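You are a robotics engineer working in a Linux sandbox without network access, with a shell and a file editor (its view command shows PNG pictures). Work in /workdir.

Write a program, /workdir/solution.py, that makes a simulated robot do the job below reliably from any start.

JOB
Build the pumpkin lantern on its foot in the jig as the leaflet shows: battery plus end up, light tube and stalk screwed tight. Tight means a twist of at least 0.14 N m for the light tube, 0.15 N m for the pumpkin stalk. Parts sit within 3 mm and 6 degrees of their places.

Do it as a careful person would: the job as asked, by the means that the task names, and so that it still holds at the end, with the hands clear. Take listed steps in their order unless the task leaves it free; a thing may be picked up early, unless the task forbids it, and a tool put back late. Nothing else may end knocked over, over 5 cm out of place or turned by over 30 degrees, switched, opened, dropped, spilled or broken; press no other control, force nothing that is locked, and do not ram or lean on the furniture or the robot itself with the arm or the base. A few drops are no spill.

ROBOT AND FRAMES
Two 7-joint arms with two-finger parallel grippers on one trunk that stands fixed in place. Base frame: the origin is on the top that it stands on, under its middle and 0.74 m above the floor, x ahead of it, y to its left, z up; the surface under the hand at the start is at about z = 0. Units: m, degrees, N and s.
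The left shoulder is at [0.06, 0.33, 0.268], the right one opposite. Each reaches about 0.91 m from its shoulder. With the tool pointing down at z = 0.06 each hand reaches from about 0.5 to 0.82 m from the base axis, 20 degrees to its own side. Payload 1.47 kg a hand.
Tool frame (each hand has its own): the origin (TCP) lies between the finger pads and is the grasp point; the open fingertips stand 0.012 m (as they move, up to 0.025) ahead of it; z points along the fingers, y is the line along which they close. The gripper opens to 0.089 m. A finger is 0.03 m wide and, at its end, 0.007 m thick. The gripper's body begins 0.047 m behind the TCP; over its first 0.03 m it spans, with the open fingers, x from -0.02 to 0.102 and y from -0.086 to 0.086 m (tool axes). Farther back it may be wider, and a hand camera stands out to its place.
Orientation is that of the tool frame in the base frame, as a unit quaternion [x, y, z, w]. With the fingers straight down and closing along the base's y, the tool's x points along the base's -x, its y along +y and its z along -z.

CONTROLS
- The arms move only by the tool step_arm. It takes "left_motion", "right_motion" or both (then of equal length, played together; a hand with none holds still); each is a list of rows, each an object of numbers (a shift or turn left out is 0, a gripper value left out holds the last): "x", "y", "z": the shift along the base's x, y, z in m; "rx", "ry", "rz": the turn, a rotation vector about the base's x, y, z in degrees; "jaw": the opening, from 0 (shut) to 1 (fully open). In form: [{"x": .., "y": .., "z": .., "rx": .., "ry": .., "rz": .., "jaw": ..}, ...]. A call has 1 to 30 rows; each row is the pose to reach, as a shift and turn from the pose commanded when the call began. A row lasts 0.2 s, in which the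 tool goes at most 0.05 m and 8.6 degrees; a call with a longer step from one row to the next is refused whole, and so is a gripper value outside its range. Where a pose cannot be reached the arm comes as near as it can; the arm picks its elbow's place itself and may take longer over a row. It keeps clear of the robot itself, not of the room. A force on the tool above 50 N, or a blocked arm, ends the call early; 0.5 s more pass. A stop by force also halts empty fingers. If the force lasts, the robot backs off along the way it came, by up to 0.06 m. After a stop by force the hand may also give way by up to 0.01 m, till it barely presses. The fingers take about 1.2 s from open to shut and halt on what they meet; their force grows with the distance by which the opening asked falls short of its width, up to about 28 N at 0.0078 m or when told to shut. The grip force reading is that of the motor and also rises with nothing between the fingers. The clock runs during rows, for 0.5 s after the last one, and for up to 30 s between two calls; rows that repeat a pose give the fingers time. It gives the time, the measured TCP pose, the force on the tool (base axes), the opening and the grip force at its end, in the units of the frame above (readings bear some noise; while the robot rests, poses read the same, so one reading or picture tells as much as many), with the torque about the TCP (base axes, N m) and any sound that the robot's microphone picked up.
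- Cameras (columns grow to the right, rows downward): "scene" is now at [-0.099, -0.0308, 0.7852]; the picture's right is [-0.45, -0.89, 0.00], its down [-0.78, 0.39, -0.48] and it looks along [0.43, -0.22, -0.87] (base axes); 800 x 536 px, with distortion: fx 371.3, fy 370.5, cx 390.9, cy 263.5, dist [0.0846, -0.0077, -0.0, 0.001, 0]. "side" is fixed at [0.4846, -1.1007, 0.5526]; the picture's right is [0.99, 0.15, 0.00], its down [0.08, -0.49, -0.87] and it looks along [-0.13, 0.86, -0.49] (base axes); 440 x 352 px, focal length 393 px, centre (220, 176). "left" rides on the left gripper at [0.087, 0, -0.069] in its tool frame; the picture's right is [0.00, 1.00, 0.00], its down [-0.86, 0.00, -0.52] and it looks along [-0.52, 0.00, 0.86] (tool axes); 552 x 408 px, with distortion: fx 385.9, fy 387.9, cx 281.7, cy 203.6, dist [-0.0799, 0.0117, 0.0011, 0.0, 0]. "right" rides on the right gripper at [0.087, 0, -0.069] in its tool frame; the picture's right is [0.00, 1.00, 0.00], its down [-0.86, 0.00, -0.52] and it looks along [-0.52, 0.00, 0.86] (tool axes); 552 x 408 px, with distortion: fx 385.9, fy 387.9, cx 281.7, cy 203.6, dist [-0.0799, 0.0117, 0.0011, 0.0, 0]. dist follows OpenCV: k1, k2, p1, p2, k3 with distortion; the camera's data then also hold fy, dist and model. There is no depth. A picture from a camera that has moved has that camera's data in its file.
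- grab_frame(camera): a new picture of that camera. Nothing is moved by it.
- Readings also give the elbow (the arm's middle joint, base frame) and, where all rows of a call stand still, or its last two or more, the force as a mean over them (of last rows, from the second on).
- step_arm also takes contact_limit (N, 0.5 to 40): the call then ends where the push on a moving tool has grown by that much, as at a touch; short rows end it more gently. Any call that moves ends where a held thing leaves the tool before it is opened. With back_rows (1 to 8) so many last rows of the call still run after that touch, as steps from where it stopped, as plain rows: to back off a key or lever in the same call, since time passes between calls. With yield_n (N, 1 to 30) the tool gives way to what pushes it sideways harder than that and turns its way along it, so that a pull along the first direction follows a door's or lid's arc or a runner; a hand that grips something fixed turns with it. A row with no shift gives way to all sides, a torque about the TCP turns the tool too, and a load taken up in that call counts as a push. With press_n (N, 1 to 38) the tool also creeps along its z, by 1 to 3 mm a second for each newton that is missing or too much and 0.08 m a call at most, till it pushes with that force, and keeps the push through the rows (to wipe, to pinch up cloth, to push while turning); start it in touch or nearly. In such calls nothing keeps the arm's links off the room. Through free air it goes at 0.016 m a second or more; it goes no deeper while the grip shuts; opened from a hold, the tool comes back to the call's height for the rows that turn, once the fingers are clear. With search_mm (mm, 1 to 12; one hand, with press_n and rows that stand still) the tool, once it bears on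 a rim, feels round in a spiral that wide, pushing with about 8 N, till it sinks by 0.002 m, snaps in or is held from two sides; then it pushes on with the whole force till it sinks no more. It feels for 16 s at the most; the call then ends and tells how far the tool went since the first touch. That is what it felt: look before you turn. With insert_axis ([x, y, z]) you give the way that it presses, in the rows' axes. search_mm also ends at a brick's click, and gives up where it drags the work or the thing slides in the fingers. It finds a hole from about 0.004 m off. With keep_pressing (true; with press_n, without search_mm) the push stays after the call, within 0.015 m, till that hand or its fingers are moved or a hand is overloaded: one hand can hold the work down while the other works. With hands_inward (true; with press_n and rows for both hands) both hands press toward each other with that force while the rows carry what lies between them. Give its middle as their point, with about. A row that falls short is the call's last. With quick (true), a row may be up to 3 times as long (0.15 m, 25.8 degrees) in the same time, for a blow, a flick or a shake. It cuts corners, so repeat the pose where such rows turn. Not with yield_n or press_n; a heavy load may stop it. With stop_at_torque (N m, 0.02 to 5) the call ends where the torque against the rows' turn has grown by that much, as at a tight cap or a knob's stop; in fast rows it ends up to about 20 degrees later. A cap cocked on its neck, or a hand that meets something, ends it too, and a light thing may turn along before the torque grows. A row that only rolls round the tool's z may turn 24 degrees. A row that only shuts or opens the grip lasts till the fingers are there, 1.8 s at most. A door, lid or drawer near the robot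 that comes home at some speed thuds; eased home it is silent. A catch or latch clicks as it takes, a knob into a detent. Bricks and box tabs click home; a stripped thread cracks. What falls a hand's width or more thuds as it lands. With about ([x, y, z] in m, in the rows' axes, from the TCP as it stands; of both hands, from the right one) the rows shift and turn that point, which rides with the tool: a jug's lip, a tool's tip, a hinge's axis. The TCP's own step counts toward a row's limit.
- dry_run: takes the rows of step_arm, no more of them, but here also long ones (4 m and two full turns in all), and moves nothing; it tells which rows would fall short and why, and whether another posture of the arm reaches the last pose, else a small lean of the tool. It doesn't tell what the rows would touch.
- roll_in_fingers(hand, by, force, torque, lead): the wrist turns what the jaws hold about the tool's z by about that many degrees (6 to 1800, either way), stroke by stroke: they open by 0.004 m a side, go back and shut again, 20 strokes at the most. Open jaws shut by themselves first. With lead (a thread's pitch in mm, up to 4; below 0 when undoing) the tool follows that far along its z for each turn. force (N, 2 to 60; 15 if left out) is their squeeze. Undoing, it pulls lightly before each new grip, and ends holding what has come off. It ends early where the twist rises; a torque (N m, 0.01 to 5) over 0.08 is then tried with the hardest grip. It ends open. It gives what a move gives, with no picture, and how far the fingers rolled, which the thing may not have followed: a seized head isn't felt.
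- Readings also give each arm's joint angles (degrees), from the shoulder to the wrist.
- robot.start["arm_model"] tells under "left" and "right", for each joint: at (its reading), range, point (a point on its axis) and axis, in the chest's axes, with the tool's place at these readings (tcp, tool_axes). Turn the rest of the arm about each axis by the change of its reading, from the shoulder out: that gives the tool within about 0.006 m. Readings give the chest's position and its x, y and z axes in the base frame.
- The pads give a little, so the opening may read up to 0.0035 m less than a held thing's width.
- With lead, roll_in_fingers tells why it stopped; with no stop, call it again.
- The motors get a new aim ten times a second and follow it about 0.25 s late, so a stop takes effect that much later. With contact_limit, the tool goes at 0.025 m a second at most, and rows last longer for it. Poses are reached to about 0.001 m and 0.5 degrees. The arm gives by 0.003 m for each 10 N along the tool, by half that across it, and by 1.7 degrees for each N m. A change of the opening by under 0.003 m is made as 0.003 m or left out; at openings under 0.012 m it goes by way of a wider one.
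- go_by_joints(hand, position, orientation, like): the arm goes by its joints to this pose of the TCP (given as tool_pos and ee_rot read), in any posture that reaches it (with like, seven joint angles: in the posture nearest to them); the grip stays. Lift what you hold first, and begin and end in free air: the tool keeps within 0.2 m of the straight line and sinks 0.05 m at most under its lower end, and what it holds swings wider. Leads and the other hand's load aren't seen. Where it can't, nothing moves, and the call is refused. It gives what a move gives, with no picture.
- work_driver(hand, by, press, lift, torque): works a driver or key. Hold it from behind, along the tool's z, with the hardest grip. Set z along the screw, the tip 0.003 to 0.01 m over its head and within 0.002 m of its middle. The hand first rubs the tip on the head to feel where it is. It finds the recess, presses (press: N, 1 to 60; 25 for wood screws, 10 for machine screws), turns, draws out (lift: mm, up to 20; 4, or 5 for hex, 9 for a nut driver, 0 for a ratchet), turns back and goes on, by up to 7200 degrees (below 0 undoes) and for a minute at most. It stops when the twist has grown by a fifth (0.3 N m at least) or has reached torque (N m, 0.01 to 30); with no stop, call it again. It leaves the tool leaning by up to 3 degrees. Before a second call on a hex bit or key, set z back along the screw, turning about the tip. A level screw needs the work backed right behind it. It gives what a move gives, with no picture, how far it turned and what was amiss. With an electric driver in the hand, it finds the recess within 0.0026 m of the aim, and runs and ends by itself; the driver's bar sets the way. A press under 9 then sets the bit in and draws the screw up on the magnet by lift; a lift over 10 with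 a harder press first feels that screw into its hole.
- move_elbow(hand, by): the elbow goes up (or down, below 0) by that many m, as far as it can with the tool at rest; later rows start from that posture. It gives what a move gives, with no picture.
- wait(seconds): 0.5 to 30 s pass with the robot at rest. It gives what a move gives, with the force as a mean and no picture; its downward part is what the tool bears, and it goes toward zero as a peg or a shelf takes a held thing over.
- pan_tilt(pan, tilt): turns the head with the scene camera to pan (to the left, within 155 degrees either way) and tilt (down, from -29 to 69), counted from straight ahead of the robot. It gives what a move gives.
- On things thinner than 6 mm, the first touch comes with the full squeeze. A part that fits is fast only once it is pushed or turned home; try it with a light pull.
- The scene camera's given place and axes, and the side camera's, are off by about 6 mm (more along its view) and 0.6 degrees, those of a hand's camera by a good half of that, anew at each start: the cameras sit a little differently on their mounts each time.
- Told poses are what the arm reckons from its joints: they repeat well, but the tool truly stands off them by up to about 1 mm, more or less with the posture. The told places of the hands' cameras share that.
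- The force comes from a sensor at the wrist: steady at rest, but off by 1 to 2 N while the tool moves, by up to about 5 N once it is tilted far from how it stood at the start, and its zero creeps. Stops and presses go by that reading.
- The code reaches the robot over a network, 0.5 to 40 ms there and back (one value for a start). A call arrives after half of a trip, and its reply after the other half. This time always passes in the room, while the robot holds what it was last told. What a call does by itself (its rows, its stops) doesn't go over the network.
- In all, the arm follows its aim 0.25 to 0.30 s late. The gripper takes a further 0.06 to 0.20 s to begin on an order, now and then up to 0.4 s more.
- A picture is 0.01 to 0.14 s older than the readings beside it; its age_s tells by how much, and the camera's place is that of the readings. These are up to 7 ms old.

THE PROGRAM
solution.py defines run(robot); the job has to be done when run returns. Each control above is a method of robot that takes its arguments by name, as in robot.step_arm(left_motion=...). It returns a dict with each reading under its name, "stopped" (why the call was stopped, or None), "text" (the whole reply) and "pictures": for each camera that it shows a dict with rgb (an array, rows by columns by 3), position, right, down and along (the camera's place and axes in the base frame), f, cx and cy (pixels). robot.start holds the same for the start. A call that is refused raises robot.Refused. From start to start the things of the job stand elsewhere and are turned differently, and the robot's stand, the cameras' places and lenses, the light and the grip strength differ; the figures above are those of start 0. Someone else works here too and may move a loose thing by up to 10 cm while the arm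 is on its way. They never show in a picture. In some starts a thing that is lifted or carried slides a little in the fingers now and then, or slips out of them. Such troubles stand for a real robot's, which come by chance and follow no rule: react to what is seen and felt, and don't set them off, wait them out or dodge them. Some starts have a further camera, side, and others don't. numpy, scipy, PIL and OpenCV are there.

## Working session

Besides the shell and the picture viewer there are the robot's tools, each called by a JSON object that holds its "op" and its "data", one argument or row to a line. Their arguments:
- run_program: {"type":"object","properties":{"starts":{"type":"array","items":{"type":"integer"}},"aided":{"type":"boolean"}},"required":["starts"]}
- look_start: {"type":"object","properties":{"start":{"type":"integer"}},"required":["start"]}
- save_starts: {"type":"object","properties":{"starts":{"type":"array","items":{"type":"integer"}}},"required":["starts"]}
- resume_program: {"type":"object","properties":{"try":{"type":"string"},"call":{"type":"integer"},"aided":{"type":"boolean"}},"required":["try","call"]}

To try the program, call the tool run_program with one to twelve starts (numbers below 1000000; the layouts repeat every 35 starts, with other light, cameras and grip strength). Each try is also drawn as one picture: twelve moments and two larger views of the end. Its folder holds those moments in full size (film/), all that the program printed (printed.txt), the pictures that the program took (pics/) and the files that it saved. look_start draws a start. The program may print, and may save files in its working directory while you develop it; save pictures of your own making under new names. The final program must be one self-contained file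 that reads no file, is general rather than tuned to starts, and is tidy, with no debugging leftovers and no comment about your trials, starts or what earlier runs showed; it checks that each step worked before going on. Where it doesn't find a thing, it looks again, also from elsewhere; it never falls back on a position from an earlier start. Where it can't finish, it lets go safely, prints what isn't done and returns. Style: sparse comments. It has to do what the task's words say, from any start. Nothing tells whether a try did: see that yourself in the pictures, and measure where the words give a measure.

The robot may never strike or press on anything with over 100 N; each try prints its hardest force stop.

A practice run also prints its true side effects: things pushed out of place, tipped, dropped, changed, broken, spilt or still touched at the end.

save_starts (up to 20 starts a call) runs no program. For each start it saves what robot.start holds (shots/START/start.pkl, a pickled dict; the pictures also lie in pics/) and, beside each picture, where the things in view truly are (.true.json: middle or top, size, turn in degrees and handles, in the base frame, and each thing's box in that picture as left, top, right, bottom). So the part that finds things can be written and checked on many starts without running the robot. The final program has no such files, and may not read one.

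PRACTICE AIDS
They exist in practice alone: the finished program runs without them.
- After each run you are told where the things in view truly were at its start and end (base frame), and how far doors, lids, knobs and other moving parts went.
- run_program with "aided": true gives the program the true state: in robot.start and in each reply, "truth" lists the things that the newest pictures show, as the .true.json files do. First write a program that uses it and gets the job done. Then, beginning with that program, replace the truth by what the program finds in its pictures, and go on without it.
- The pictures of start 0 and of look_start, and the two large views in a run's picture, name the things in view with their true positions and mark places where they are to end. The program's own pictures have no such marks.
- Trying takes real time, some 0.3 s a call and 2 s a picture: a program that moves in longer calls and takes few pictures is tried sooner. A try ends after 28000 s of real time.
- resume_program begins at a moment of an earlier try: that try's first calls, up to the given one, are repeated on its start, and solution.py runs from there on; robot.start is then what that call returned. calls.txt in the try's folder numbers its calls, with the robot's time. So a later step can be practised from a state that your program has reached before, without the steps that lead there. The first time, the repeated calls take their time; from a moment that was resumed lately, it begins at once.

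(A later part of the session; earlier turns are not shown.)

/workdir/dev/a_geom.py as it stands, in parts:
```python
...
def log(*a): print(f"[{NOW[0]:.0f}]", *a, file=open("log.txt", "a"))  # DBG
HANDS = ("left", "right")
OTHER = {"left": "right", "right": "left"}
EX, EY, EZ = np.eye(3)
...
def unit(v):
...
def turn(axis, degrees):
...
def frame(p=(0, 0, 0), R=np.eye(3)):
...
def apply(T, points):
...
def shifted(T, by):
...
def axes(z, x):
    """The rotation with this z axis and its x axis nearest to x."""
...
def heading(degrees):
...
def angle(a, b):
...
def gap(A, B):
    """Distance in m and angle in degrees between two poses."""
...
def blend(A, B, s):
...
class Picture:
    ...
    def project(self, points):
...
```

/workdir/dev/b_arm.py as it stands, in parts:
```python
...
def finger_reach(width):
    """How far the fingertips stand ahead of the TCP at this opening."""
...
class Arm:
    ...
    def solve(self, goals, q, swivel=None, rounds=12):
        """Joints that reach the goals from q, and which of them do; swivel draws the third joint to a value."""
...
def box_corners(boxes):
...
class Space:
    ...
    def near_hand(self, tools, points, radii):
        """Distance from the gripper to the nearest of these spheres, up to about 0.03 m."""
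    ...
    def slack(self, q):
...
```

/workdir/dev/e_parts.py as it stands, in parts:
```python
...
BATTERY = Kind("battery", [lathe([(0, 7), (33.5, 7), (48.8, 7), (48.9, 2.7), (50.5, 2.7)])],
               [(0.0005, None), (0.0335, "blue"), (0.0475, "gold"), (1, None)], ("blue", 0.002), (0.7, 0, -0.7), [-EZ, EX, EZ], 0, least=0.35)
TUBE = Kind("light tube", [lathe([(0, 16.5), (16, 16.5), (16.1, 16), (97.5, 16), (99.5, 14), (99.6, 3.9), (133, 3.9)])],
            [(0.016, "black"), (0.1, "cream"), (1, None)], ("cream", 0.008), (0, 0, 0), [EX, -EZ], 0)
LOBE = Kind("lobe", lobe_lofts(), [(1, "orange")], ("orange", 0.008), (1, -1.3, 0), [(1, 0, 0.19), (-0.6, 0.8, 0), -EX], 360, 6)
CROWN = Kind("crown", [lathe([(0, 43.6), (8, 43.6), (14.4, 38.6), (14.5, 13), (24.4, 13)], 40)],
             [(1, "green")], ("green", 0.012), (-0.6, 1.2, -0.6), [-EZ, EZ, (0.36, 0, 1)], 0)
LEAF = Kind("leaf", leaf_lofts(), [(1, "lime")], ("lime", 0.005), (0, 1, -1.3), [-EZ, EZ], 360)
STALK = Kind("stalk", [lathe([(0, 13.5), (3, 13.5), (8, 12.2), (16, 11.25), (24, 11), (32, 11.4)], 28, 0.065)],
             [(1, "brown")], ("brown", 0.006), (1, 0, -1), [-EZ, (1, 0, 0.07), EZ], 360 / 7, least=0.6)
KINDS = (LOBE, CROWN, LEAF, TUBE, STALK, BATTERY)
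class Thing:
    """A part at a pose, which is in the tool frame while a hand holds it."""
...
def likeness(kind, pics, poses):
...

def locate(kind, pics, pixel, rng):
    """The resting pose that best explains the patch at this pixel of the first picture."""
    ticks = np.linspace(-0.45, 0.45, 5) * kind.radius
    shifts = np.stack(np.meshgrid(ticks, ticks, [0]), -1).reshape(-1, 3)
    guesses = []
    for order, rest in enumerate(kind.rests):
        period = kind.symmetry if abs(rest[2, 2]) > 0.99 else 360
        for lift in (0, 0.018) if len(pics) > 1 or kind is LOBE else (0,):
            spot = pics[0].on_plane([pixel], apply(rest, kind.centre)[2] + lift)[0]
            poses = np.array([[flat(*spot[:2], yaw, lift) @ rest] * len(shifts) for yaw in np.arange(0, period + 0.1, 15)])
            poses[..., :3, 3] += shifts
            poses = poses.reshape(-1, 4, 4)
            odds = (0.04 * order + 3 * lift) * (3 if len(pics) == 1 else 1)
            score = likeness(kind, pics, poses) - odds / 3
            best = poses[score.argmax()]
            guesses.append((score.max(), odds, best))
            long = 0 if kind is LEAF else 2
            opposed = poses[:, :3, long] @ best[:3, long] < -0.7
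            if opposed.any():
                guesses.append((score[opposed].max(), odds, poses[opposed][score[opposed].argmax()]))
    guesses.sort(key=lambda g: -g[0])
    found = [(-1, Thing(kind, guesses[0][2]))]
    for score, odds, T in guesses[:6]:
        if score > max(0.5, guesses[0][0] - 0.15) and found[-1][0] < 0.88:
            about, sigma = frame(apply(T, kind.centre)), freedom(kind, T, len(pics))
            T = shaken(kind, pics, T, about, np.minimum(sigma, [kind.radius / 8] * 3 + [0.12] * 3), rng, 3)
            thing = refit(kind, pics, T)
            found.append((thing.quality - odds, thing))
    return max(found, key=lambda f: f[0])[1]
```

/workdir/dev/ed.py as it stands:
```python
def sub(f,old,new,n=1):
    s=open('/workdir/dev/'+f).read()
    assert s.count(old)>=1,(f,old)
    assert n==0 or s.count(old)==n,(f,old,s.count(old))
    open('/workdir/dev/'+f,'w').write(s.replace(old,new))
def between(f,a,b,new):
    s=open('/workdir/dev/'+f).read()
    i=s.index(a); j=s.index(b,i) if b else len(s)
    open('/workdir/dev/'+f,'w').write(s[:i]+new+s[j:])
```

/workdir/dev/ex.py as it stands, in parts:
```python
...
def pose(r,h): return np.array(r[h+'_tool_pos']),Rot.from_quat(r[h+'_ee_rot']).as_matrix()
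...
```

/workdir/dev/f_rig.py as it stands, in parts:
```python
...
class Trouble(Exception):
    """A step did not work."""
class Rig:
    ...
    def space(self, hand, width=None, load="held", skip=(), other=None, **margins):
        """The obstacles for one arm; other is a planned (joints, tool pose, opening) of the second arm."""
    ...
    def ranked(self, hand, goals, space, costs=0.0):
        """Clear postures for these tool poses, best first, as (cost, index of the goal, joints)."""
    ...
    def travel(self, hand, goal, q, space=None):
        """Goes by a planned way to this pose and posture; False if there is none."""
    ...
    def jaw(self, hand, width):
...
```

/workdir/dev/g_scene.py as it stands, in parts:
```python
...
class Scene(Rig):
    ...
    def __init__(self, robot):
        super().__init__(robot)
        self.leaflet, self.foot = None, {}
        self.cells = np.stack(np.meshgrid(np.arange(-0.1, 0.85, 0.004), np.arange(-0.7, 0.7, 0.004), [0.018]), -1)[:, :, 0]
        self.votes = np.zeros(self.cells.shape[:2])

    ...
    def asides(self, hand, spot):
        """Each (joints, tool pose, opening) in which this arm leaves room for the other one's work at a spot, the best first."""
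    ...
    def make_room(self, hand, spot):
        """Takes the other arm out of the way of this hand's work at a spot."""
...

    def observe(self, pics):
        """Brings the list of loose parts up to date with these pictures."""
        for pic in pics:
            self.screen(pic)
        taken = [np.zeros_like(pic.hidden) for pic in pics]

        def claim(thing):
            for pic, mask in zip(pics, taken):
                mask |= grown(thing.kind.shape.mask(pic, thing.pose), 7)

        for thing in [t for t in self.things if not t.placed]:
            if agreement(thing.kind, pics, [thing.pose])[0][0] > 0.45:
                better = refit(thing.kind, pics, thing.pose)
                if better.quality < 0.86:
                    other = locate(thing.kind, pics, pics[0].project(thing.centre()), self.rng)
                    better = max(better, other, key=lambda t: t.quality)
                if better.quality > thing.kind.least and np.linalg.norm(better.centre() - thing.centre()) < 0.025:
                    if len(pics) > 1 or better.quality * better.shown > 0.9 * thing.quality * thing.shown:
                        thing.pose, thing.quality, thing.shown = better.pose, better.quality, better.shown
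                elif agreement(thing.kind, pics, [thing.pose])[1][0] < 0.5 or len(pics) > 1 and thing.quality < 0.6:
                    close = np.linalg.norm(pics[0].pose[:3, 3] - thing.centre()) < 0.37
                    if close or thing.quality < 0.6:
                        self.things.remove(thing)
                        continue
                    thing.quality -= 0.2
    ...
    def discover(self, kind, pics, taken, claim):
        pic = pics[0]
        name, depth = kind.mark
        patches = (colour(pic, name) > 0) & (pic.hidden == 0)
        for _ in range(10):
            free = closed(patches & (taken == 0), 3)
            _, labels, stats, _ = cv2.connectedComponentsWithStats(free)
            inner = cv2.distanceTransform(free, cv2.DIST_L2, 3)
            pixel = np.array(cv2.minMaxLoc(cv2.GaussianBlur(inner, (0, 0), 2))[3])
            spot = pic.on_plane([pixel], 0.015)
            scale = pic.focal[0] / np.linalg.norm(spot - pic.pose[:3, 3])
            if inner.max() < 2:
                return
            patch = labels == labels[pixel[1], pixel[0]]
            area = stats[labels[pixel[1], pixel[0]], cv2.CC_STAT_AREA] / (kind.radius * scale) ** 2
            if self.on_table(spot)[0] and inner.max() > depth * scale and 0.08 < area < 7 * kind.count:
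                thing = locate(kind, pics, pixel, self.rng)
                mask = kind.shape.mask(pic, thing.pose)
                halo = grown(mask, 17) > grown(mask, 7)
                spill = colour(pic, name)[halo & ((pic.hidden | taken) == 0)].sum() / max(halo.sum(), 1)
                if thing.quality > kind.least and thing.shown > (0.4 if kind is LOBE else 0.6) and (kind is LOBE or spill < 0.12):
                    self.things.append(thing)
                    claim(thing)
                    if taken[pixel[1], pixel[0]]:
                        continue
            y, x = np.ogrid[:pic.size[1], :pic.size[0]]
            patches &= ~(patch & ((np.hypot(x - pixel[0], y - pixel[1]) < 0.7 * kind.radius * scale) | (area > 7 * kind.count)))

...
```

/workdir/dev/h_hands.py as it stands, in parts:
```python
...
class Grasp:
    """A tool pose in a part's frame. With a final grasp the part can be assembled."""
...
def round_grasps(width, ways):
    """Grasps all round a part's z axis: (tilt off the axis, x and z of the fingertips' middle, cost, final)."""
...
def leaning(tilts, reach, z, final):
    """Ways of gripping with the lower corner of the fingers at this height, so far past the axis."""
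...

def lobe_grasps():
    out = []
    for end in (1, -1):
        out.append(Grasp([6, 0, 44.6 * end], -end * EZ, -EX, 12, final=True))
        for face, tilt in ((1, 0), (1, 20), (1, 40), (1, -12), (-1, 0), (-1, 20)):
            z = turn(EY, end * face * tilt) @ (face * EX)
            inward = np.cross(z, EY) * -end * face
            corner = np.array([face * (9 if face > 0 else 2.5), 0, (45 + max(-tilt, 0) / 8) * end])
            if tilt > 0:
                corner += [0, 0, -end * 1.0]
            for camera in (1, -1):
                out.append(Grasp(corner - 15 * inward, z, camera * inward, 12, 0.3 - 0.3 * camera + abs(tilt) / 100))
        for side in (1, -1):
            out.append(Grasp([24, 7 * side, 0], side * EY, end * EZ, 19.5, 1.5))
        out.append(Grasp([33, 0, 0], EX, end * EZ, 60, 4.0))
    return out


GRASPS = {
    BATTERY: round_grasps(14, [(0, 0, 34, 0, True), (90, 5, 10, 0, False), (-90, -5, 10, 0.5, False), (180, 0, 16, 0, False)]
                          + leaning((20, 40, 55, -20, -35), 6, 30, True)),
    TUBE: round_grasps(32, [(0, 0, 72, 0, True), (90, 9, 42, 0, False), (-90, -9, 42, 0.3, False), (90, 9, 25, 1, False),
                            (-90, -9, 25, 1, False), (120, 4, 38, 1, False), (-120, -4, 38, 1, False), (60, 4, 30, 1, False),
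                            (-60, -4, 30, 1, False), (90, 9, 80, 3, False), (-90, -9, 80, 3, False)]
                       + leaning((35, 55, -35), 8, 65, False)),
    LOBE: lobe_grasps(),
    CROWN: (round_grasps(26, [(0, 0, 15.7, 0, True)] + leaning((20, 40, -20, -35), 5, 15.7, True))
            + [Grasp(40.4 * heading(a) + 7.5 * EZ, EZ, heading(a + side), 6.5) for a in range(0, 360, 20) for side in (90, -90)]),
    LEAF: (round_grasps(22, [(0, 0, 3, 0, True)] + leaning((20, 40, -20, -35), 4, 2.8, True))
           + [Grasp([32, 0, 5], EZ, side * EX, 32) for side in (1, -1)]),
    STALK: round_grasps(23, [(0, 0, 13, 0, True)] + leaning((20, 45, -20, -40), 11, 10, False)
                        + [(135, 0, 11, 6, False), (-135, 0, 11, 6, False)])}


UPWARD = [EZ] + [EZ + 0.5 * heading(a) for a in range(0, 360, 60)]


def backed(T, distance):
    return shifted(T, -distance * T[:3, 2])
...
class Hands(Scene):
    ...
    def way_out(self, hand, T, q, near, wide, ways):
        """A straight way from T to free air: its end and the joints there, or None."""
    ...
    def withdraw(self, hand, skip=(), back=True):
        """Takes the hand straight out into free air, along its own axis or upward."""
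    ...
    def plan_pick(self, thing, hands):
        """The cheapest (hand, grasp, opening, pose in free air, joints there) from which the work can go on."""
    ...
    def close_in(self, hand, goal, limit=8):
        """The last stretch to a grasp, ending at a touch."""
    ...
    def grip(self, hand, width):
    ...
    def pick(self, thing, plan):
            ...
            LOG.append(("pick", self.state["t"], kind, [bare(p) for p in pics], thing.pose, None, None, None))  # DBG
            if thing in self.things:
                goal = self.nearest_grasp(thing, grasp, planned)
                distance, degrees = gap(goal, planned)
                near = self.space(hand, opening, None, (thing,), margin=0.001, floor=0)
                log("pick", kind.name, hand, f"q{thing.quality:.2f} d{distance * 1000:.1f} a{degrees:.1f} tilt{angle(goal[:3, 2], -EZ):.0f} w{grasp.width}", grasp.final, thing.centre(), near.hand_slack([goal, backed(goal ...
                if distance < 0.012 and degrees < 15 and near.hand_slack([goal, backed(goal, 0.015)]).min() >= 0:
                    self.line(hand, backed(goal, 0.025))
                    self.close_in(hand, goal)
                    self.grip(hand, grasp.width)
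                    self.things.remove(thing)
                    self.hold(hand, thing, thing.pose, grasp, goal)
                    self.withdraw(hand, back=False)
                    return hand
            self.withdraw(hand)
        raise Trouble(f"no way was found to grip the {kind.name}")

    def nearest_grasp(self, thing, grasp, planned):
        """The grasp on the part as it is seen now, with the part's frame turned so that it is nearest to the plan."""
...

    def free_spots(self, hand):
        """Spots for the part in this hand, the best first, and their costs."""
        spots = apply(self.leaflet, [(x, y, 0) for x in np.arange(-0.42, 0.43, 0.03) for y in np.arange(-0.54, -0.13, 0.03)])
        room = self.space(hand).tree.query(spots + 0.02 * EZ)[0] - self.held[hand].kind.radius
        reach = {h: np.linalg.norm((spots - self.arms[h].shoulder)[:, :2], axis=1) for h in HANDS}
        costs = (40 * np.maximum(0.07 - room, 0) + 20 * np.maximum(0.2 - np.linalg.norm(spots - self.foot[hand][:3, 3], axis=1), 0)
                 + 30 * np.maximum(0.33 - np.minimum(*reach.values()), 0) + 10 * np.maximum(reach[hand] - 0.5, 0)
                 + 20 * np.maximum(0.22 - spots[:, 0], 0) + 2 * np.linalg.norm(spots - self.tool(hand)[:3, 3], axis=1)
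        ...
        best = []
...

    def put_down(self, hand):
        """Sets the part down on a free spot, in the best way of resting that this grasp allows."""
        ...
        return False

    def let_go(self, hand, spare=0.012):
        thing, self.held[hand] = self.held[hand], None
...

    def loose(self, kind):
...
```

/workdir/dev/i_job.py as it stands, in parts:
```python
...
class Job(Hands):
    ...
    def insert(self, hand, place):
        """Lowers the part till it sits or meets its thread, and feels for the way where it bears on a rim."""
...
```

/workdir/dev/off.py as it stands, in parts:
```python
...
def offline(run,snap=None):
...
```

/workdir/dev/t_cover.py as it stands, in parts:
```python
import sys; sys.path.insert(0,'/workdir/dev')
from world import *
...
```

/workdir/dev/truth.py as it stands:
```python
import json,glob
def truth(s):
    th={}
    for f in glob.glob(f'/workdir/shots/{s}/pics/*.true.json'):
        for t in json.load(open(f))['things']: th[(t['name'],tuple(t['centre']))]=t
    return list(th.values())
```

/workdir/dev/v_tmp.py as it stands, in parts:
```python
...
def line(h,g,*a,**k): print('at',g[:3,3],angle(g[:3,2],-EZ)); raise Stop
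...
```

```bash
cd /workdir/dev; cat > /tmp/e.py <<'E'
import sys; sys.path.insert(0,'/workdir/dev')
from ed import *
sub('h_hands.py','''def lobe_grasps():''','''def lying(tilts, reach, z):
    """Ways of gripping a part on its side, with no corner of the fingers farther than this past the axis."""
    return [(t, np.sign(t) * (reach - 15 * abs(np.cos(np.radians(t)))), z, 6.0, False) for t in tilts]


def end_grasps(length, reach):
    """Grasps of a round part by its two ends, with a corner of the fingers."""
    return [Grasp(reach * heading(a) + (15 - reach) * heading(a + corner) + length / 2 * EZ, heading(a), heading(a + side), length, 7.0)
            for a in range(0, 360, 20) for corner in (90, -90) for side in (90, -90)]


def lobe_grasps():''')
sub('h_hands.py','''        for side in (1, -1):
            out.append(Grasp([24, 7 * side, 0], side * EY, end * EZ, 19.5, 1.5))
''','''        for side in (1, -1):
            for tilt in (0, 25, -25):
                z = turn(EX, tilt) @ (side * EY)
                out.append(Grasp(24 * EX + 7 * z, z, end * EZ, 19.5, 1.5 + abs(tilt) / 6))
''')
between('h_hands.py','GRASPS = {','UPWARD','''GRASPS = {
    BATTERY: (round_grasps(14, [(0, 0, 34, 0, True), (90, 5, 10, 0, False), (-90, -5, 10, 0.5, False), (180, 0, 16, 0, False)]
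                           + leaning((20, 40, 55, -20, -35), 6, 30, True) + lying((55, 72, 108, 125, -60, -120), 5.7, 20))
              + end_grasps(50.5, 4.2)),
    TUBE: round_grasps(32, [(0, 0, 72, 0, True), (90, 9, 42, 0, False), (-90, -9, 42, 0.3, False), (90, 9, 25, 1, False),
                            (-90, -9, 25, 1, False), (120, 4, 38, 1, False), (-120, -4, 38, 1, False), (60, 4, 30, 1, False),
                            (-60, -4, 30, 1, False), (90, 9, 80, 3, False), (-90, -9, 80, 3, False)]
                       + leaning((35, 55, -35), 8, 65, False) + lying((90, -90), 4.5, 45) + lying((45, 135), 14, 55)),
    LOBE: lobe_grasps(),
    CROWN: (round_grasps(26, [(0, 0, 15.7, 0, True)] + leaning((20, 40, -20, -35), 5, 15.7, True))
            + [Grasp(40.4 * heading(a) + 7.5 * EZ, EZ, heading(a + side), 6.5) for a in range(0, 360, 20) for side in (90, -90)]),
    LEAF: (round_grasps(22, [(0, 0, 3, 0, True)] + leaning((20, 40, -20, -35), 4, 2.8, True))
           + [Grasp([32 - t / 3, 0, 5.5 - abs(t) / 4], turn(EY, t) @ EZ, side * EX, 32, abs(t) / 10)
              for t in (0, 20, -20, 35, -35) for side in (1, -1)]),
    STALK: (round_grasps(23, [(0, 0, 13, 0, True)] + leaning((20, 45, -20, -40), 11, 10, False)
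                         + [(135, 0, 11, 6, False), (-135, 0, 11, 6, False)] + lying((65, 90, 115, -65, -90, -115), 9, 18))
            + end_grasps(32, 7))}


''')
E
python3 /tmp/e.py; cat > /tmp/t2.py <<'E'
import sys; sys.path.insert(0,'/workdir/dev')
from world import *
import collections
c=collections.Counter((t['name'],t['tilt']) for s in range(35) for t in truth(s)); print(sorted(c.items()))
for k in KINDS: print(k.name,len(GRASPS[k]))
E
python3 /tmp/t2.py; OMP_NUM_THREADS=1 OPENBLAS_NUM_THREADS=1 timeout 570 python3 t_cover.py 30 2
```

```text
[(('battery', 0), 35), (('lantern foot', 0), 35), (('lantern leaflet', 0), 35), (('light tube', 0), 1), (('light tube', 90), 34), (('pumpkin crown', 0), 35), (('pumpkin leaf', 0), 35), (('pumpkin lobe', 79), 172), (('pumpkin lobe', 81), 1), (('pumpkin lobe', 83), 2), (('pumpkin lobe', 86), 3), (('pumpkin lobe', 89), 1), (('pumpkin lobe', 90), 3), (('pumpkin lobe', 91), 1), (('pumpkin lobe', 97), 1), (('pumpkin lobe', 100), 1), (('pumpkin lobe', 101), 25), (('pumpkin stalk', 0), 35)]
lobe 40
crown 126
leaf 100
light tube 324
stalk 306
battery 342
lobe 0 45 noplan 3 even alone 1 t 0.3
      16 [0.8  0.34] {'mast': 0.865, 'base': 0.736, 'wood': 0.188, 'leaflet': 0.168}
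lobe 1 30 noplan 5 even alone 3 t 0.3
      19 [ 0.17 -0.11] {'mast': 0.199, 'base': 0.232, 'wood': 0.004, 'leaflet': 0.303}
      23 [0.83 0.31] {'mast': 0.876, 'base': 0.765, 'wood': 0.204, 'leaflet': 0.161}
      24 [ 0.68 -0.45] {'mast': 0.803, 'base': 0.615, 'wood': 0.15, 'leaflet': 0.228}
lobe 2 38 noplan 5 even alone 3 t 0.2
      19 [ 0.18 -0.39] {'mast': 0.424, 'base': 0.128, 'wood': 0.189, 'leaflet': 0.437}
      28 [0.17 0.21] {'mast': 0.276, 'base': 0.162, 'wood': 0.017, 'leaflet': 0.332}
      32 [0.08 0.07] {'mast': 0.111, 'base': 0.258, 'wood': 0.036, 'leaflet': 0.278}
crown 0 44 noplan 1 even alone 1 t 1.2
      33 [ 0.2  -0.19] {'mast': 0.276, 'base': 0.194, 'wood': 0.12, 'leaflet': 0.175}
crown 1 30 noplan 4 even alone 4 t 0.5
      1 [0.84 0.18] {'mast': 0.86, 'base': 0.794, 'wood': 0.208, 'leaflet': 0.082}
      22 [0.03 0.18] {'mast': 0.18, 'base': 0.155, 'wood': 0.106, 'leaflet': 0.407}
      30 [0.71 0.17] {'mast': 0.728, 'base': 0.667, 'wood': 0.225, 'leaflet': 0.085}
      34 [ 0.66 -0.1 ] {'mast': 0.665, 'base': 0.642, 'wood': 0.11, 'leaflet': 0.007}
crown 2 45 noplan 4 even alone 4 t 0.5
      8 [0.79 0.41] {'mast': 0.885, 'base': 0.73, 'wood': 0.194, 'leaflet': 0.123}
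      9 [ 0.17 -0.28] {'mast': 0.321, 'base': 0.121, 'wood': 0.067, 'leaflet': 0.358}
      17 [ 0.18 -0.32] {'mast': 0.37, 'base': 0.125, 'wood': 0.129, 'leaflet': 0.369}
      33 [0.71 0.39] {'mast': 0.809, 'base': 0.651, 'wood': 0.189, 'leaflet': 0.111}
leaf 0 89 noplan 8 even alone 4 t 1.5
      14 [-0.05 -0.05] {'mast': 0.066, 'base': 0.313, 'wood': 0.155, 'leaflet': 0.463}
      24 [ 0.14 -0.  ] {'mast': 0.147, 'base': 0.336, 'wood': 0.003, 'leaflet': 0.207}
      28 [0.03 0.05] {'mast': 0.067, 'base': 0.279, 'wood': 0.098, 'leaflet': 0.358}
      32 [-0.02 -0.07] {'mast': 0.065, 'base': 0.272, 'wood': 0.089, 'leaflet': 0.389}
leaf 1 93 noplan 20 even alone 9 t 0.3
      5 [ 0.81 -0.46] {'mast': 0.931, 'base': 0.756, 'wood': 0.276, 'leaflet': 0.25}
      8 [0.29 0.17] {'mast': 0.335, 'base': 0.296, 'wood': 0.005, 'leaflet': 0.224}
      11 [ 0.5  -0.17] {'mast': 0.518, 'base': 0.469, 'wood': 0.1, 'leaflet': 0.009}
      22 [ 0.06 -0.42] {'mast': 0.426, 'base': 0.091, 'wood': 0.179, 'leaflet': 0.428}
      25 [ 0.17 -0.3 ] {'mast': 0.332, 'base': 0.114, 'wood': 0.269, 'leaflet': 0.219}
      25 [ 0.05 -0.14] {'mast': 0.161, 'base': 0.177, 'wood': 0.248, 'leaflet': 0.285}
light tube 0 56 noplan 6 even alone 4 t 0.8
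      6 [ 0.19 -0.34] {'mast': 0.401, 'base': 0.098, 'wood': 0.178, 'leaflet': 0.465}
      11 [0.1  0.01] {'mast': 0.076, 'base': 0.296, 'wood': 0.111, 'leaflet': 0.395}
      27 [0.12 0.23] {'mast': 0.234, 'base': 0.107, 'wood': 0.091, 'leaflet': 0.424}
      27 [0.16 0.37] {'mast': 0.42, 'base': 0.095, 'wood': 0.213, 'leaflet': 0.498}
light tube 1 106 noplan 1 even alone 1 t 1.0
      3 [ 0.17 -0.15] {'mast': 0.228, 'base': 0.205, 'wood': 0.008, 'leaflet': 0.331}
stalk 0 84 noplan 2 even alone 1 t 1.3
      17 [0.18 0.23] {'mast': 0.289, 'base': 0.154, 'wood': 0.23, 'leaflet': 0.246}
stalk 1 62 noplan 5 even alone 3 t 0.9
      12 [0.28 0.19] {'mast': 0.339, 'base': 0.275, 'wood': 0.016, 'leaflet': 0.24}
      27 [0.15 0.27] {'mast': 0.32, 'base': 0.095, 'wood': 0.133, 'leaflet': 0.438}
      29 [0.7  0.24] {'mast': 0.753, 'base': 0.659, 'wood': 0.1, 'leaflet': 0.011}
stalk 2 77 noplan 4 even alone 0 t 0.5
battery 0 100 noplan 3 even alone 3 t 1.9
      5 [ 0.14 -0.31] {'mast': 0.34, 'base': 0.078, 'wood': 0.171, 'leaflet': 0.464}
      6 [0.21 0.27] {'mast': 0.343, 'base': 0.167, 'wood': 0.253, 'leaflet': 0.145}
      32 [0.47 0.12] {'mast': 0.487, 'base': 0.46, 'wood': 0.164, 'leaflet': 0.005}
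battery 1 68 noplan 7 even alone 3 t 0.9
      11 [0.15 0.32] {'mast': 0.329, 'base': 0.092, 'wood': 0.066, 'leaflet': 0.35}
      17 [0.48 0.27] {'mast': 0.542, 'base': 0.434, 'wood': 0.246, 'leaflet': 0.044}
      18 [0.14 0.35] {'mast': 0.39, 'base': 0.079, 'wood': 0.087, 'leaflet': 0.411}
battery 2 83 noplan 5 even alone 3 t 0.7
      10 [0.63 0.07] {'mast': 0.63, 'base': 0.624, 'wood': 0.154, 'leaflet': 0.003}
      13 [ 0.57 -0.19] {'mast': 0.597, 'base': 0.526, 'wood': 0.138, 'leaflet': 0.003}
      26 [0.62 0.08] {'mast': 0.624, 'base': 0.61, 'wood': 0.173, 'leaflet': 0.003}
```

```bash
cd /workdir/dev; cat > /tmp/e.py <<'E'
import sys; sys.path.insert(0,'/workdir/dev')
from ed import *
sub('h_hands.py','''Grasp([32 - t / 3, 0, 5.5 - abs(t) / 4], turn(EY, t) @ EZ, side * EX, 32, abs(t) / 10)
              for t in (0, 20, -20, 35, -35) for side in (1, -1)]''','''Grasp([x, 0, 5.2 - abs(t) / 4], turn(EY, t) @ EZ, side * EX, 32, abs(t) / 10)
              for t, x in ((0, 32), (20, 35), (35, 36), (-20, 18), (-35, 17)) for side in (1, -1)]''')
between('h_hands.py','    def free_spots(self, hand):','    def put_down(self','''    def awkwardness(self, spots, room):
        """How hard it would be to grip a part at these spots, which leave so much room round it."""
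        reach = np.min([np.linalg.norm((spots - arm.shoulder)[:, :2], axis=1) for arm in self.arms.values()], axis=0)
        return (40 * np.maximum(0.07 - room, 0) + 30 * np.maximum(0.33 - reach, 0) + 10 * np.maximum(reach - 0.5, 0)
                + 20 * np.maximum(0.22 - spots[:, 0], 0) + self.rng.uniform(0, 0.3, len(spots)))

    def free_spots(self, hand):
        """Spots for the part in this hand, the best first, and their costs."""
        spots = apply(self.leaflet, [(x, y, 0) for x in np.arange(-0.42, 0.43, 0.03) for y in np.arange(-0.54, -0.13, 0.03)])
        room = self.space(hand).tree.query(spots + 0.02 * EZ)[0] - self.held[hand].kind.radius
        foot, shoulder, tool = (np.linalg.norm((spots - p)[:, :2], axis=1)
                                for p in (self.foot[hand][:3, 3], self.arms[hand].shoulder, self.tool(hand)[:3, 3]))
        costs = self.awkwardness(spots, room) + 20 * np.maximum(0.2 - foot, 0) + 10 * np.maximum(shoulder - 0.55, 0) + 2 * tool
        best = []
        for i in np.argsort(costs):
            if room[i] > 0.015 and len(best) < 14 and all(np.linalg.norm(spots[i] - spots[k]) > 0.05 for k in best):
                best.append(i)
        return spots[best], costs[best]

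''')
sub('h_hands.py','''    def let_go(self, hand, spare=0.012):''','''    def pushes(self, thing, near):
        """Tool poses with the shut fingertips just behind a part, the shift that pushes it clear, and a cost for each."""
        points, centre = apply(thing.pose, thing.kind.points), thing.centre()
        least = min(near.tree.query(points)[0].min(), 0.004) - 0.0025
        tips = box_corners(near.boxes[:2]).reshape(-1, 3)
        leans = [(0, 0)] + [(lean, azimuth) for lean in (25, 45) for azimuth in range(0, 360, 45)]
        for way in map(heading, range(0, 360, 20)):
            clear = [near.tree.query(points + s * way)[0].min() >= least for s in np.arange(0.01, 0.071, 0.01)]
            length = 0.01 * (clear + [False]).index(False)
            if length > 0.025:
                spot = (centre + length * way)[None]
                cost = self.awkwardness(spot, near.tree.query(spot)[0] - thing.kind.radius)[0]
                for lean, azimuth in leans:
                    for side in (1, -1):
                        R = turn(heading(azimuth), lean) @ axes(-EZ, side * np.cross(EZ, way))
                        low = tips @ R[2]
                        middle = R @ (finger_reach(0) * EZ + tips[low < low.min() + 0.004].mean(0) * [1, 1, 0])
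                        T = frame([*(centre - middle)[:2], 0.002 - low.min()], R)
                        tools = np.array([shifted(T, -d * way) for d in np.arange(0, 0.1, 0.005)])
                        free = np.flatnonzero(near.near_hand(tools, points, np.zeros(len(points))) < 0.006)
                        if len(free) and free[-1] < len(tools) - 1:
                            yield tools[free[-1] + 1], (length + 0.007) * way, cost + lean / 60

    def nudge(self, thing):
        """Pushes a part that cannot be gripped toward open room."""
        options = []
        for hand in HANDS:
            idle = self.asides(OTHER[hand], thing.centre())[0]
            near = self.space(hand, 0, None, (thing,), idle, margin=0.003, floor=0.001)
            pushes = list(self.pushes(thing, near))
            spaces = near, self.space(hand, 0, None, other=idle, margin=0.002, floor=0.001), self.space(hand, 0, None, other=idle)
            if pushes:
                options += [(cost, hand, *pushes[i][:2], q, spaces)
                            for cost, i, q in self.ranked(hand, [p[0] for p in pushes], near, [p[2] for p in pushes])]
        for _, hand, T, shift, q, (near, close, wide) in sorted(options, key=lambda o: o[0])[:60]:
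            joints, good = self.arms[hand].solve(np.array([shifted(T, s * shift) for s in np.linspace(0, 1, 6)]), np.tile(q, (6, 1)))
            out = good.all() and near.slack(joints).min() >= 0 and self.way_out(hand, T, q, close, wide, [-T[:3, 2]] + UPWARD)
            if out:
                self.make_room(hand, thing.centre())
                self.jaw(hand, 0)
                if self.travel(hand, *out):
                    log("nudge", hand, thing.centre(), shift, angle(T[:3, 2], -EZ))  # DBG
                    self.line(hand, blend(T, out[0], 0.03 / max(gap(T, out[0])[0], 0.03)))
                    self.close_in(hand, T, 4)
                    self.line(hand, shifted(T, shift), 0.0025, contact_limit=4)
                    thing.pose = shifted(thing.pose, self.tool(hand)[:3, 3] - T[:3, 3] - 0.007 * unit(shift))
                    self.line(hand, shifted(self.tool(hand), -0.008 * unit(shift)))
                    self.withdraw(hand, (thing,))
                    return

    def let_go(self, hand, spare=0.012):''')
sub('h_hands.py','''            self.withdraw(hand)
        raise Trouble(f"no way was found to grip the {kind.name}")''','''            self.withdraw(hand)
        if plan is None and thing.misses > 1 and not self.plan_pick(thing, HANDS):
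            self.nudge(thing)
        raise Trouble(f"no way was found to grip the {kind.name}")''')
# doubt
sub('h_hands.py','''                    self.close_in(hand, goal)
                    self.grip(hand, grasp.width)
                    self.things.remove(thing)
''','''                    self.in_vain.append((kind, thing.pose))
                    self.close_in(hand, goal)
                    self.grip(hand, grasp.width)
                    self.in_vain.clear()
                    self.things.remove(thing)
''')
sub('g_scene.py','''        self.leaflet, self.foot = None, {}
''','''        self.leaflet, self.foot, self.in_vain = None, {}, []
''')
sub('g_scene.py','''    def observe(self, pics):''','''    def credit(self, thing):
        """How well a loose part fits its pictures, less what speaks against it: lying off the top, or a grip in vain."""
        height = apply(thing.pose, thing.kind.hull)[:, 2].min()
        misses = sum(kind is thing.kind and gap(T, thing.pose)[0] < 0.008 and angle(T[:3, 2], thing.pose[:3, 2]) < 20
                     for kind, T in self.in_vain)
        return thing.quality - 4 * max(height - 0.005, 0) - 0.08 * misses

    def observe(self, pics):''')
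sub('g_scene.py','''                if better.quality < 0.86:
                    other = locate(thing.kind, pics, pics[0].project(thing.centre()), self.rng)
                    better = max(better, other, key=lambda t: t.quality)
''','''                if self.credit(better) < 0.86:
                    other = locate(thing.kind, pics, pics[0].project(thing.centre()), self.rng, self.credit)
                    better = max(better, other, key=self.credit)
''')
sub('g_scene.py','thing = locate(kind, pics, pixel, self.rng)','thing = locate(kind, pics, pixel, self.rng, self.credit)')
sub('e_parts.py','def locate(kind, pics, pixel, rng):','def locate(kind, pics, pixel, rng, credit):')
sub('e_parts.py','''            odds = (0.04 * order + 3 * lift) * (3 if len(pics) == 1 else 1)
            score = likeness(kind, pics, poses) - odds / 3
''','''            weight = 3 if len(pics) == 1 else 1
            odds = 0.04 * order * weight + 3 * lift * (weight - 1)
            score = likeness(kind, pics, poses) - odds / 3 - lift
''')
sub('e_parts.py','found.append((thing.quality - odds, thing))','found.append((credit(thing) - odds, thing))')
E
python3 /tmp/e.py; grep -n "locate(" *.py; cat > /tmp/t3.py <<'E'
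import sys; sys.path.insert(0,'/workdir/dev')
from world import *
j=offline('033_start13',764)
for tag,t,kind,pics,T,*_ in j.LOG:
    if kind is CROWN:
        for ps in (pics,pics[:1],pics[1:]):
            th=Thing(CROWN,T,0.8); th.shown=1; j.things=[u for u in j.things if u.placed]+[th]
            j.observe(ps); c=j.loose(CROWN)[0]; print(t,len(ps),c.centre()*1000,c.pose[2,2],c.quality, end=' | ')
            c=locate(CROWN,ps,ps[0].project(c.centre()),j.rng,j.credit); print(c.centre()*1000,c.pose[2,2],c.quality)
E
python3 /tmp/t3.py
```

```text
e_parts.py:219:def locate(kind, pics, pixel, rng, credit):
g_scene.py:163:                    other = locate(thing.kind, pics, pics[0].project(thing.centre()), self.rng, self.credit)
g_scene.py:201:                thing = locate(kind, pics, pixel, self.rng, self.credit)
696.0 2 [478.86 304.82   7.61] 0.9999990348614021 0.8541579676380342 | [478.85 304.83   7.63] 0.9999998926517081 0.8528471184685915
696.0 1 [478.8  304.58   7.72] 0.999998835832827 0.8976357898727965 | [478.8  304.57   7.76] 0.9999999936108823 0.8966789464960646
696.0 1 [479.05 305.11   7.44] 0.9999986478684804 0.9115974626443564 | [479.04 305.17   7.4 ] 0.9999999813430428 0.9164365556621685
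726.1 2 [428.19 -45.23  16.57] -0.999999162494195 0.874081235323527 | [428.17 -45.11  24.05] 0.999999956816899 0.8111512246508542
726.1 1 [428.17 -45.11  24.05] 0.9999999273576815 0.8 | [435.68 -36.97   7.49] 0.999999949978405 0.20735427795443973
726.1 1 [428.18 -45.08  24.21] 0.9999998008644719 0.9007326555804249 | [425.91 -40.05   7.22] 0.9999999825210028 0.30578917406929934
735.3 2 [428.32 -45.2   16.46] -0.9999998218136728 0.8344754231229788 | [428.31 -45.19  16.46] -0.9999997417521399 0.8323406887761126
735.3 1 [428.65 -45.13  23.83] 0.9999999897306618 0.870636804456546 | [418.39 -48.34   7.88] 0.9999999841051371 0.25888880497010486
735.3 1 [428.28 -45.06  23.67] 0.9999999957084351 0.8 | [435.65 -37.     7.59] 0.9999999522870394 0.20796042045059054
757.6 2 [428.48 -44.95  16.6 ] -0.9999999193554532 0.8642127815418353 | [428.59 -44.77  24.06] 0.9999991837150333 0.8470519738526802
757.6 1 [428.8  -44.63  23.94] 0.9999992788559591 0.9013995744057327 | [417.91 -44.98   7.53] 0.9999999853980854 0.2270418535461979
757.6 1 [428.64 -44.98  24.52] 0.9999992244222919 0.9047349293970343 | [422.2  -37.22   7.93] 0.9999999991079508 0.3879243689422659
```

```bash
cd /workdir/dev; cat > /tmp/t3.py <<'E'
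import sys; sys.path.insert(0,'/workdir/dev')
from world import *
import e_parts
j=offline('033_start13',764)
old=e_parts.refit
def spy(kind,pics,T,**o):
    r=old(kind,pics,T,**o); print('   ',apply(T,kind.centre)*1000,round(T[2,2],2),'lik',likeness(kind,pics,[T]),'->',r.centre()*1000,round(r.quality,2),likeness(kind,pics,[r.pose])); return r
e_parts.refit=spy
for tag,t,kind,pics,T,*_ in j.LOG[-2:]:
    if kind is CROWN:
        for ps in (pics,pics[:1],pics[1:]):
            print(t,len(ps))
            c=locate(CROWN,ps,ps[0].project(apply(T,CROWN.centre)),j.rng,j.credit)
E
python3 /tmp/t3.py
```

```text
735.3 2
    [424.24 -39.51   8.68] 1.0 lik [0.98] -> [428.28 -45.07  23.66] 0.77 [0.97]
    [428.27 -43.46  21.03] 1.0 lik [0.98] -> [428.27 -45.07  23.73] 0.76 [0.97]
    [426.24 -44.5   11.42] -0.94 lik [0.96] -> [428.48 -45.67  16.21] 0.15 [0.92]
    [425.08 -43.62   8.15] -1.0 lik [0.92] -> [428.32 -45.19  16.46] 0.83 [0.82]
735.3 1
    [418.74 -45.44   7.66] 1.0 lik [1.] -> [418.35 -48.37   7.84] 0.26 [0.99]
735.3 1
    [432.59 -38.22   7.59] 1.0 lik [0.99] -> [431.16 -40.9    8.03] 0.24 [0.99]
757.6 2
    [420.42 -43.96   8.62] 1.0 lik [0.99] -> [428.59 -44.77  24.06] 0.85 [0.99]
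    [427.92 -44.9   21.48] 1.0 lik [0.99] -> [428.59 -44.77  24.09] 0.85 [0.99]
    [427.   -44.76  11.94] -0.94 lik [0.98] -> [428.78 -45.02  17.22] 0.24 [0.95]
    [425.32 -45.03   8.29] -1.0 lik [0.95] -> [428.48 -44.95  16.58] 0.86 [0.83]
757.6 1
    [420.98 -48.6    7.58] 1.0 lik [1.] -> [419.95 -44.76   7.56] 0.16 [0.99]
    [426.54 -45.67  17.  ] -0.94 lik [0.95] -> [428.41 -44.39  17.85] 0.2 [0.94]
757.6 1
    [421.13 -40.93   7.66] 1.0 lik [1.] -> [418.4  -43.55   7.58] 0.37 [1.]
    [427.63 -44.62  16.49] -0.94 lik [0.96] -> [427.39 -44.52  15.69] 0.3 [0.97]
```

```bash
cd /workdir/dev; cat c_fit.py; python3 -c "
from i_job import *
import collections
print(collections.Counter(np.round(CROWN.points[:,2]*1000).tolist()), len(CROWN.probes)); print(np.c_[np.hypot(*CROWN.points[CROWN.probes][:,:2].T)*1000,CROWN.points[CROWN.probes][:,2]*1000,CROWN.normals[CROWN.probes][:,2]][::8])"
```

```text
from b_arm import *
#<<<


# ---------------------------------------------------------------- fitting models to pictures

class Shape:
    """A solid made of lofts; each loft is a stack of convex rings (stations, points, 3)."""

    def __init__(self, lofts):
        self.vertices = np.vstack([loft.reshape(-1, 3) for loft in lofts])
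        self.slices, faces, first = [], [], 0
        for loft in lofts:
            n, m = loft.shape[:2]
            index = first + np.arange(n * m).reshape(n, m)
            self.slices += [index[i:i + 2].ravel() for i in range(n - 1)]
            after = np.roll(index, -1, 1)
            faces += list(np.stack([index[:-1], after[:-1], after[1:], index[1:]], -1).reshape(-1, 4))
            faces += [index[0, ::-1], index[-1]]
            first += n * m
        self.normals = unit([np.cross(self.vertices[f], self.vertices[np.roll(f, -1)]).sum(0) for f in faces])
        sides = {}
        for k, f in enumerate(faces):
            for a, b in zip(f, np.roll(f, -1)):
                sides.setdefault((min(a, b), max(a, b)), []).append(k)
        self.edges, self.sides = np.array(list(sides)), np.array(list(sides.values()))
        self.faces = faces

    def surface(self, step):
        """Points about a step apart on the surface, with their normals."""
        points, normals = [], []
        for face, normal in zip(self.faces, self.normals):
            corners = self.vertices[face]
            n = int(np.ptp(corners, axis=0).max() / step) + 1
            u, v = (g.reshape(-1, 1, 1) for g in np.meshgrid(*[(np.arange(n) + 0.5) / n] * 2))
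            rim = corners + u * (np.roll(corners, -1, 0) - corners)
            points.append((rim + v ** 2 * (corners.mean(0) - rim)).reshape(-1, 3))
            normals.append(np.tile(normal, (len(points[-1]), 1)))
        points, normals = np.vstack(points), np.vstack(normals)
        keep = spread(points, step)
        return points[keep], normals[keep]

    def mask(self, pic, T, scale=1):
        local = apply(inv(pic.pose) @ T, self.vertices)
        out = np.zeros(pic.size[::-1] * scale, np.uint8)
        if local[:, 2].min() > 0.01:
            px = np.round(((pic.lens(local) + 0.5) * scale - 0.5) * 16).astype(np.int32)
            for s in self.slices:
                cv2.fillConvexPoly(out, cv2.convexHull(px[s]), 1, shift=4)
        return out

    def outline(self, pic, T, step=0.002):
        """Points on the outer contour in the shape's frame, and their outward normals in the picture."""
        eye = apply(inv(T), pic.pose[:3, 3])
        a, b = self.vertices[self.edges].transpose(1, 0, 2)
        facing = np.einsum("esk,ek->es", self.normals[self.sides], eye - (a + b) / 2) > 0
        rim = np.flatnonzero(facing[:, 0] != facing[:, 1])
        count = np.maximum(1, np.round(np.linalg.norm(b - a, axis=1)[rim] / step)).astype(int)
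        share = ((np.arange(count.sum()) - np.repeat(count.cumsum() - count, count) + 0.5) / np.repeat(count, count))[:, None]
        rim = np.repeat(rim, count)
        points = a[rim] + share * (b - a)[rim]
        px, normal = edge_normals(pic, T, points, (b - a)[rim])
        mask = self.mask(pic, T, 2)
        ahead, behind = (sample(mask, (px + s * 1.2 * normal) * 2 + 0.5) > 0 for s in (1, -1))
        normal[ahead] *= -1
        keep = (ahead != behind) & pic.inside(px, 4)
        return points[keep], normal[keep]


def spread(points, step):
    """Indices of points that lie at least a step apart, the outermost first."""
    tree, free, keep = cKDTree(points), np.ones(len(points), bool), []
    for i in np.argsort(-np.linalg.norm(points - points.mean(0), axis=1)):
        if free[i]:
            keep.append(i)
            free[tree.query_ball_point(points[i], step)] = False
    return keep


def edge_normals(pic, T, points, along):
    px = pic.project(apply(T, points))
    tangent = unit(pic.project(apply(T, points + 1e-4 * unit(along))) - px)
    return px, tangent[:, ::-1] * [1, -1]


def sample(image, px):
    px = np.asarray(px, np.float32)
    flat = px.reshape(len(px), -1, 2)
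    out = cv2.remap(image, flat[..., 0], flat[..., 1], cv2.INTER_LINEAR, borderMode=cv2.BORDER_REPLICATE)
    return out.reshape(px.shape[:-1] + image.shape[2:])


def find_edges(image, px, normal, reach):
    """Offsets along the normals to the strongest edge, and its strength.

    In a plain image only a falling edge counts; in a colour image any change does."""
    t = np.arange(-reach - 1, reach + 1.01, 0.5)
    side = normal[:, None, ::-1] * [1, -1]
    line = px[:, None] + t[:, None] * normal[:, None]
    profile = sum(sample(image, line + s * side) for s in (-0.7, 0, 0.7)) / 3
    change = profile[:, :-2] - profile[:, 2:]
    change = np.linalg.norm(change, axis=2) if change.ndim == 3 else change
    t = t[1:-1]
    peak = (change[:, 1:-1] >= change[:, :-2]) & (change[:, 1:-1] >= change[:, 2:])
    best = np.argmax(peak * change[:, 1:-1] * (1 - 0.5 * (t[1:-1] / reach) ** 2), 1) + 1
    row = np.arange(len(px))
    left, mid, right = (change[row, best + k] for k in (-1, 0, 1))
    fine = np.clip(0.5 * (left - right) / np.minimum(left - 2 * mid + right, -1e-6), -0.5, 0.5)
    return t[best] + 0.5 * fine, mid * peak[row, best - 1]


def solve(residuals, sigma, offset, scale, rounds=4):
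    """Robust Gauss-Newton on pixel residuals, with a prior that pulls offset + x to zero."""
    x, sigma = np.zeros(len(sigma)), np.asarray(sigma, float)
    r = residuals(x)
    J = np.column_stack([(residuals(d) - r) / 1e-5 for d in np.eye(len(x)) * 1e-5])
    for _ in range(rounds):
        e = r + J @ x
        w = 1 / (1 + (e / scale) ** 2) ** 2 / scale ** 2 / 4
        H = J.T @ (J * w[:, None]) + np.diag(sigma ** -2)
        x = x - np.linalg.solve(H, J.T @ (w * e) + (offset + x) / sigma ** 2)
    return x, r + J @ x
Counter({0.0: 300, 14.0: 224, 8.0: 47, 4.0: 40, 24.0: 32, 10.0: 26, 11.0: 12, 17.0: 11, 21.0: 8, 20.0: 7, 12.0: 6, 13.0: 6, 16.0: 3}) 230
[[43.57  0.   -1.  ]
 [43.57  0.   -1.  ]
 [43.57  0.   -1.  ]
 [43.57  0.   -1.  ]
 [43.57  0.   -1.  ]
 [43.52  7.89  0.  ]
 [43.52  7.89  0.  ]
 [43.52  7.89  0.  ]
 [43.52  7.89  0.  ]
 [43.52  7.89  0.  ]
 [39.1  13.6   0.61]
 [38.66 14.2   0.61]
 [37.08  0.   -1.  ]
 [37.08  0.   -1.  ]
 [35.34 14.41  1.  ]
 [33.99 14.42  1.  ]
 [32.79 14.42  1.  ]
 [31.25 14.43  1.  ]
 [29.52  0.   -1.  ]
 [29.52  0.   -1.  ]
 [27.48 14.44  1.  ]
 [24.65  0.   -1.  ]
 [24.02 14.46  1.  ]
 [21.46 14.47  1.  ]
 [12.92 24.4   1.  ]
 [19.07  0.   -1.  ]
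 [16.01  0.   -1.  ]
 [12.98 16.97  0.  ]
 [12.76  0.   -1.  ]]
```

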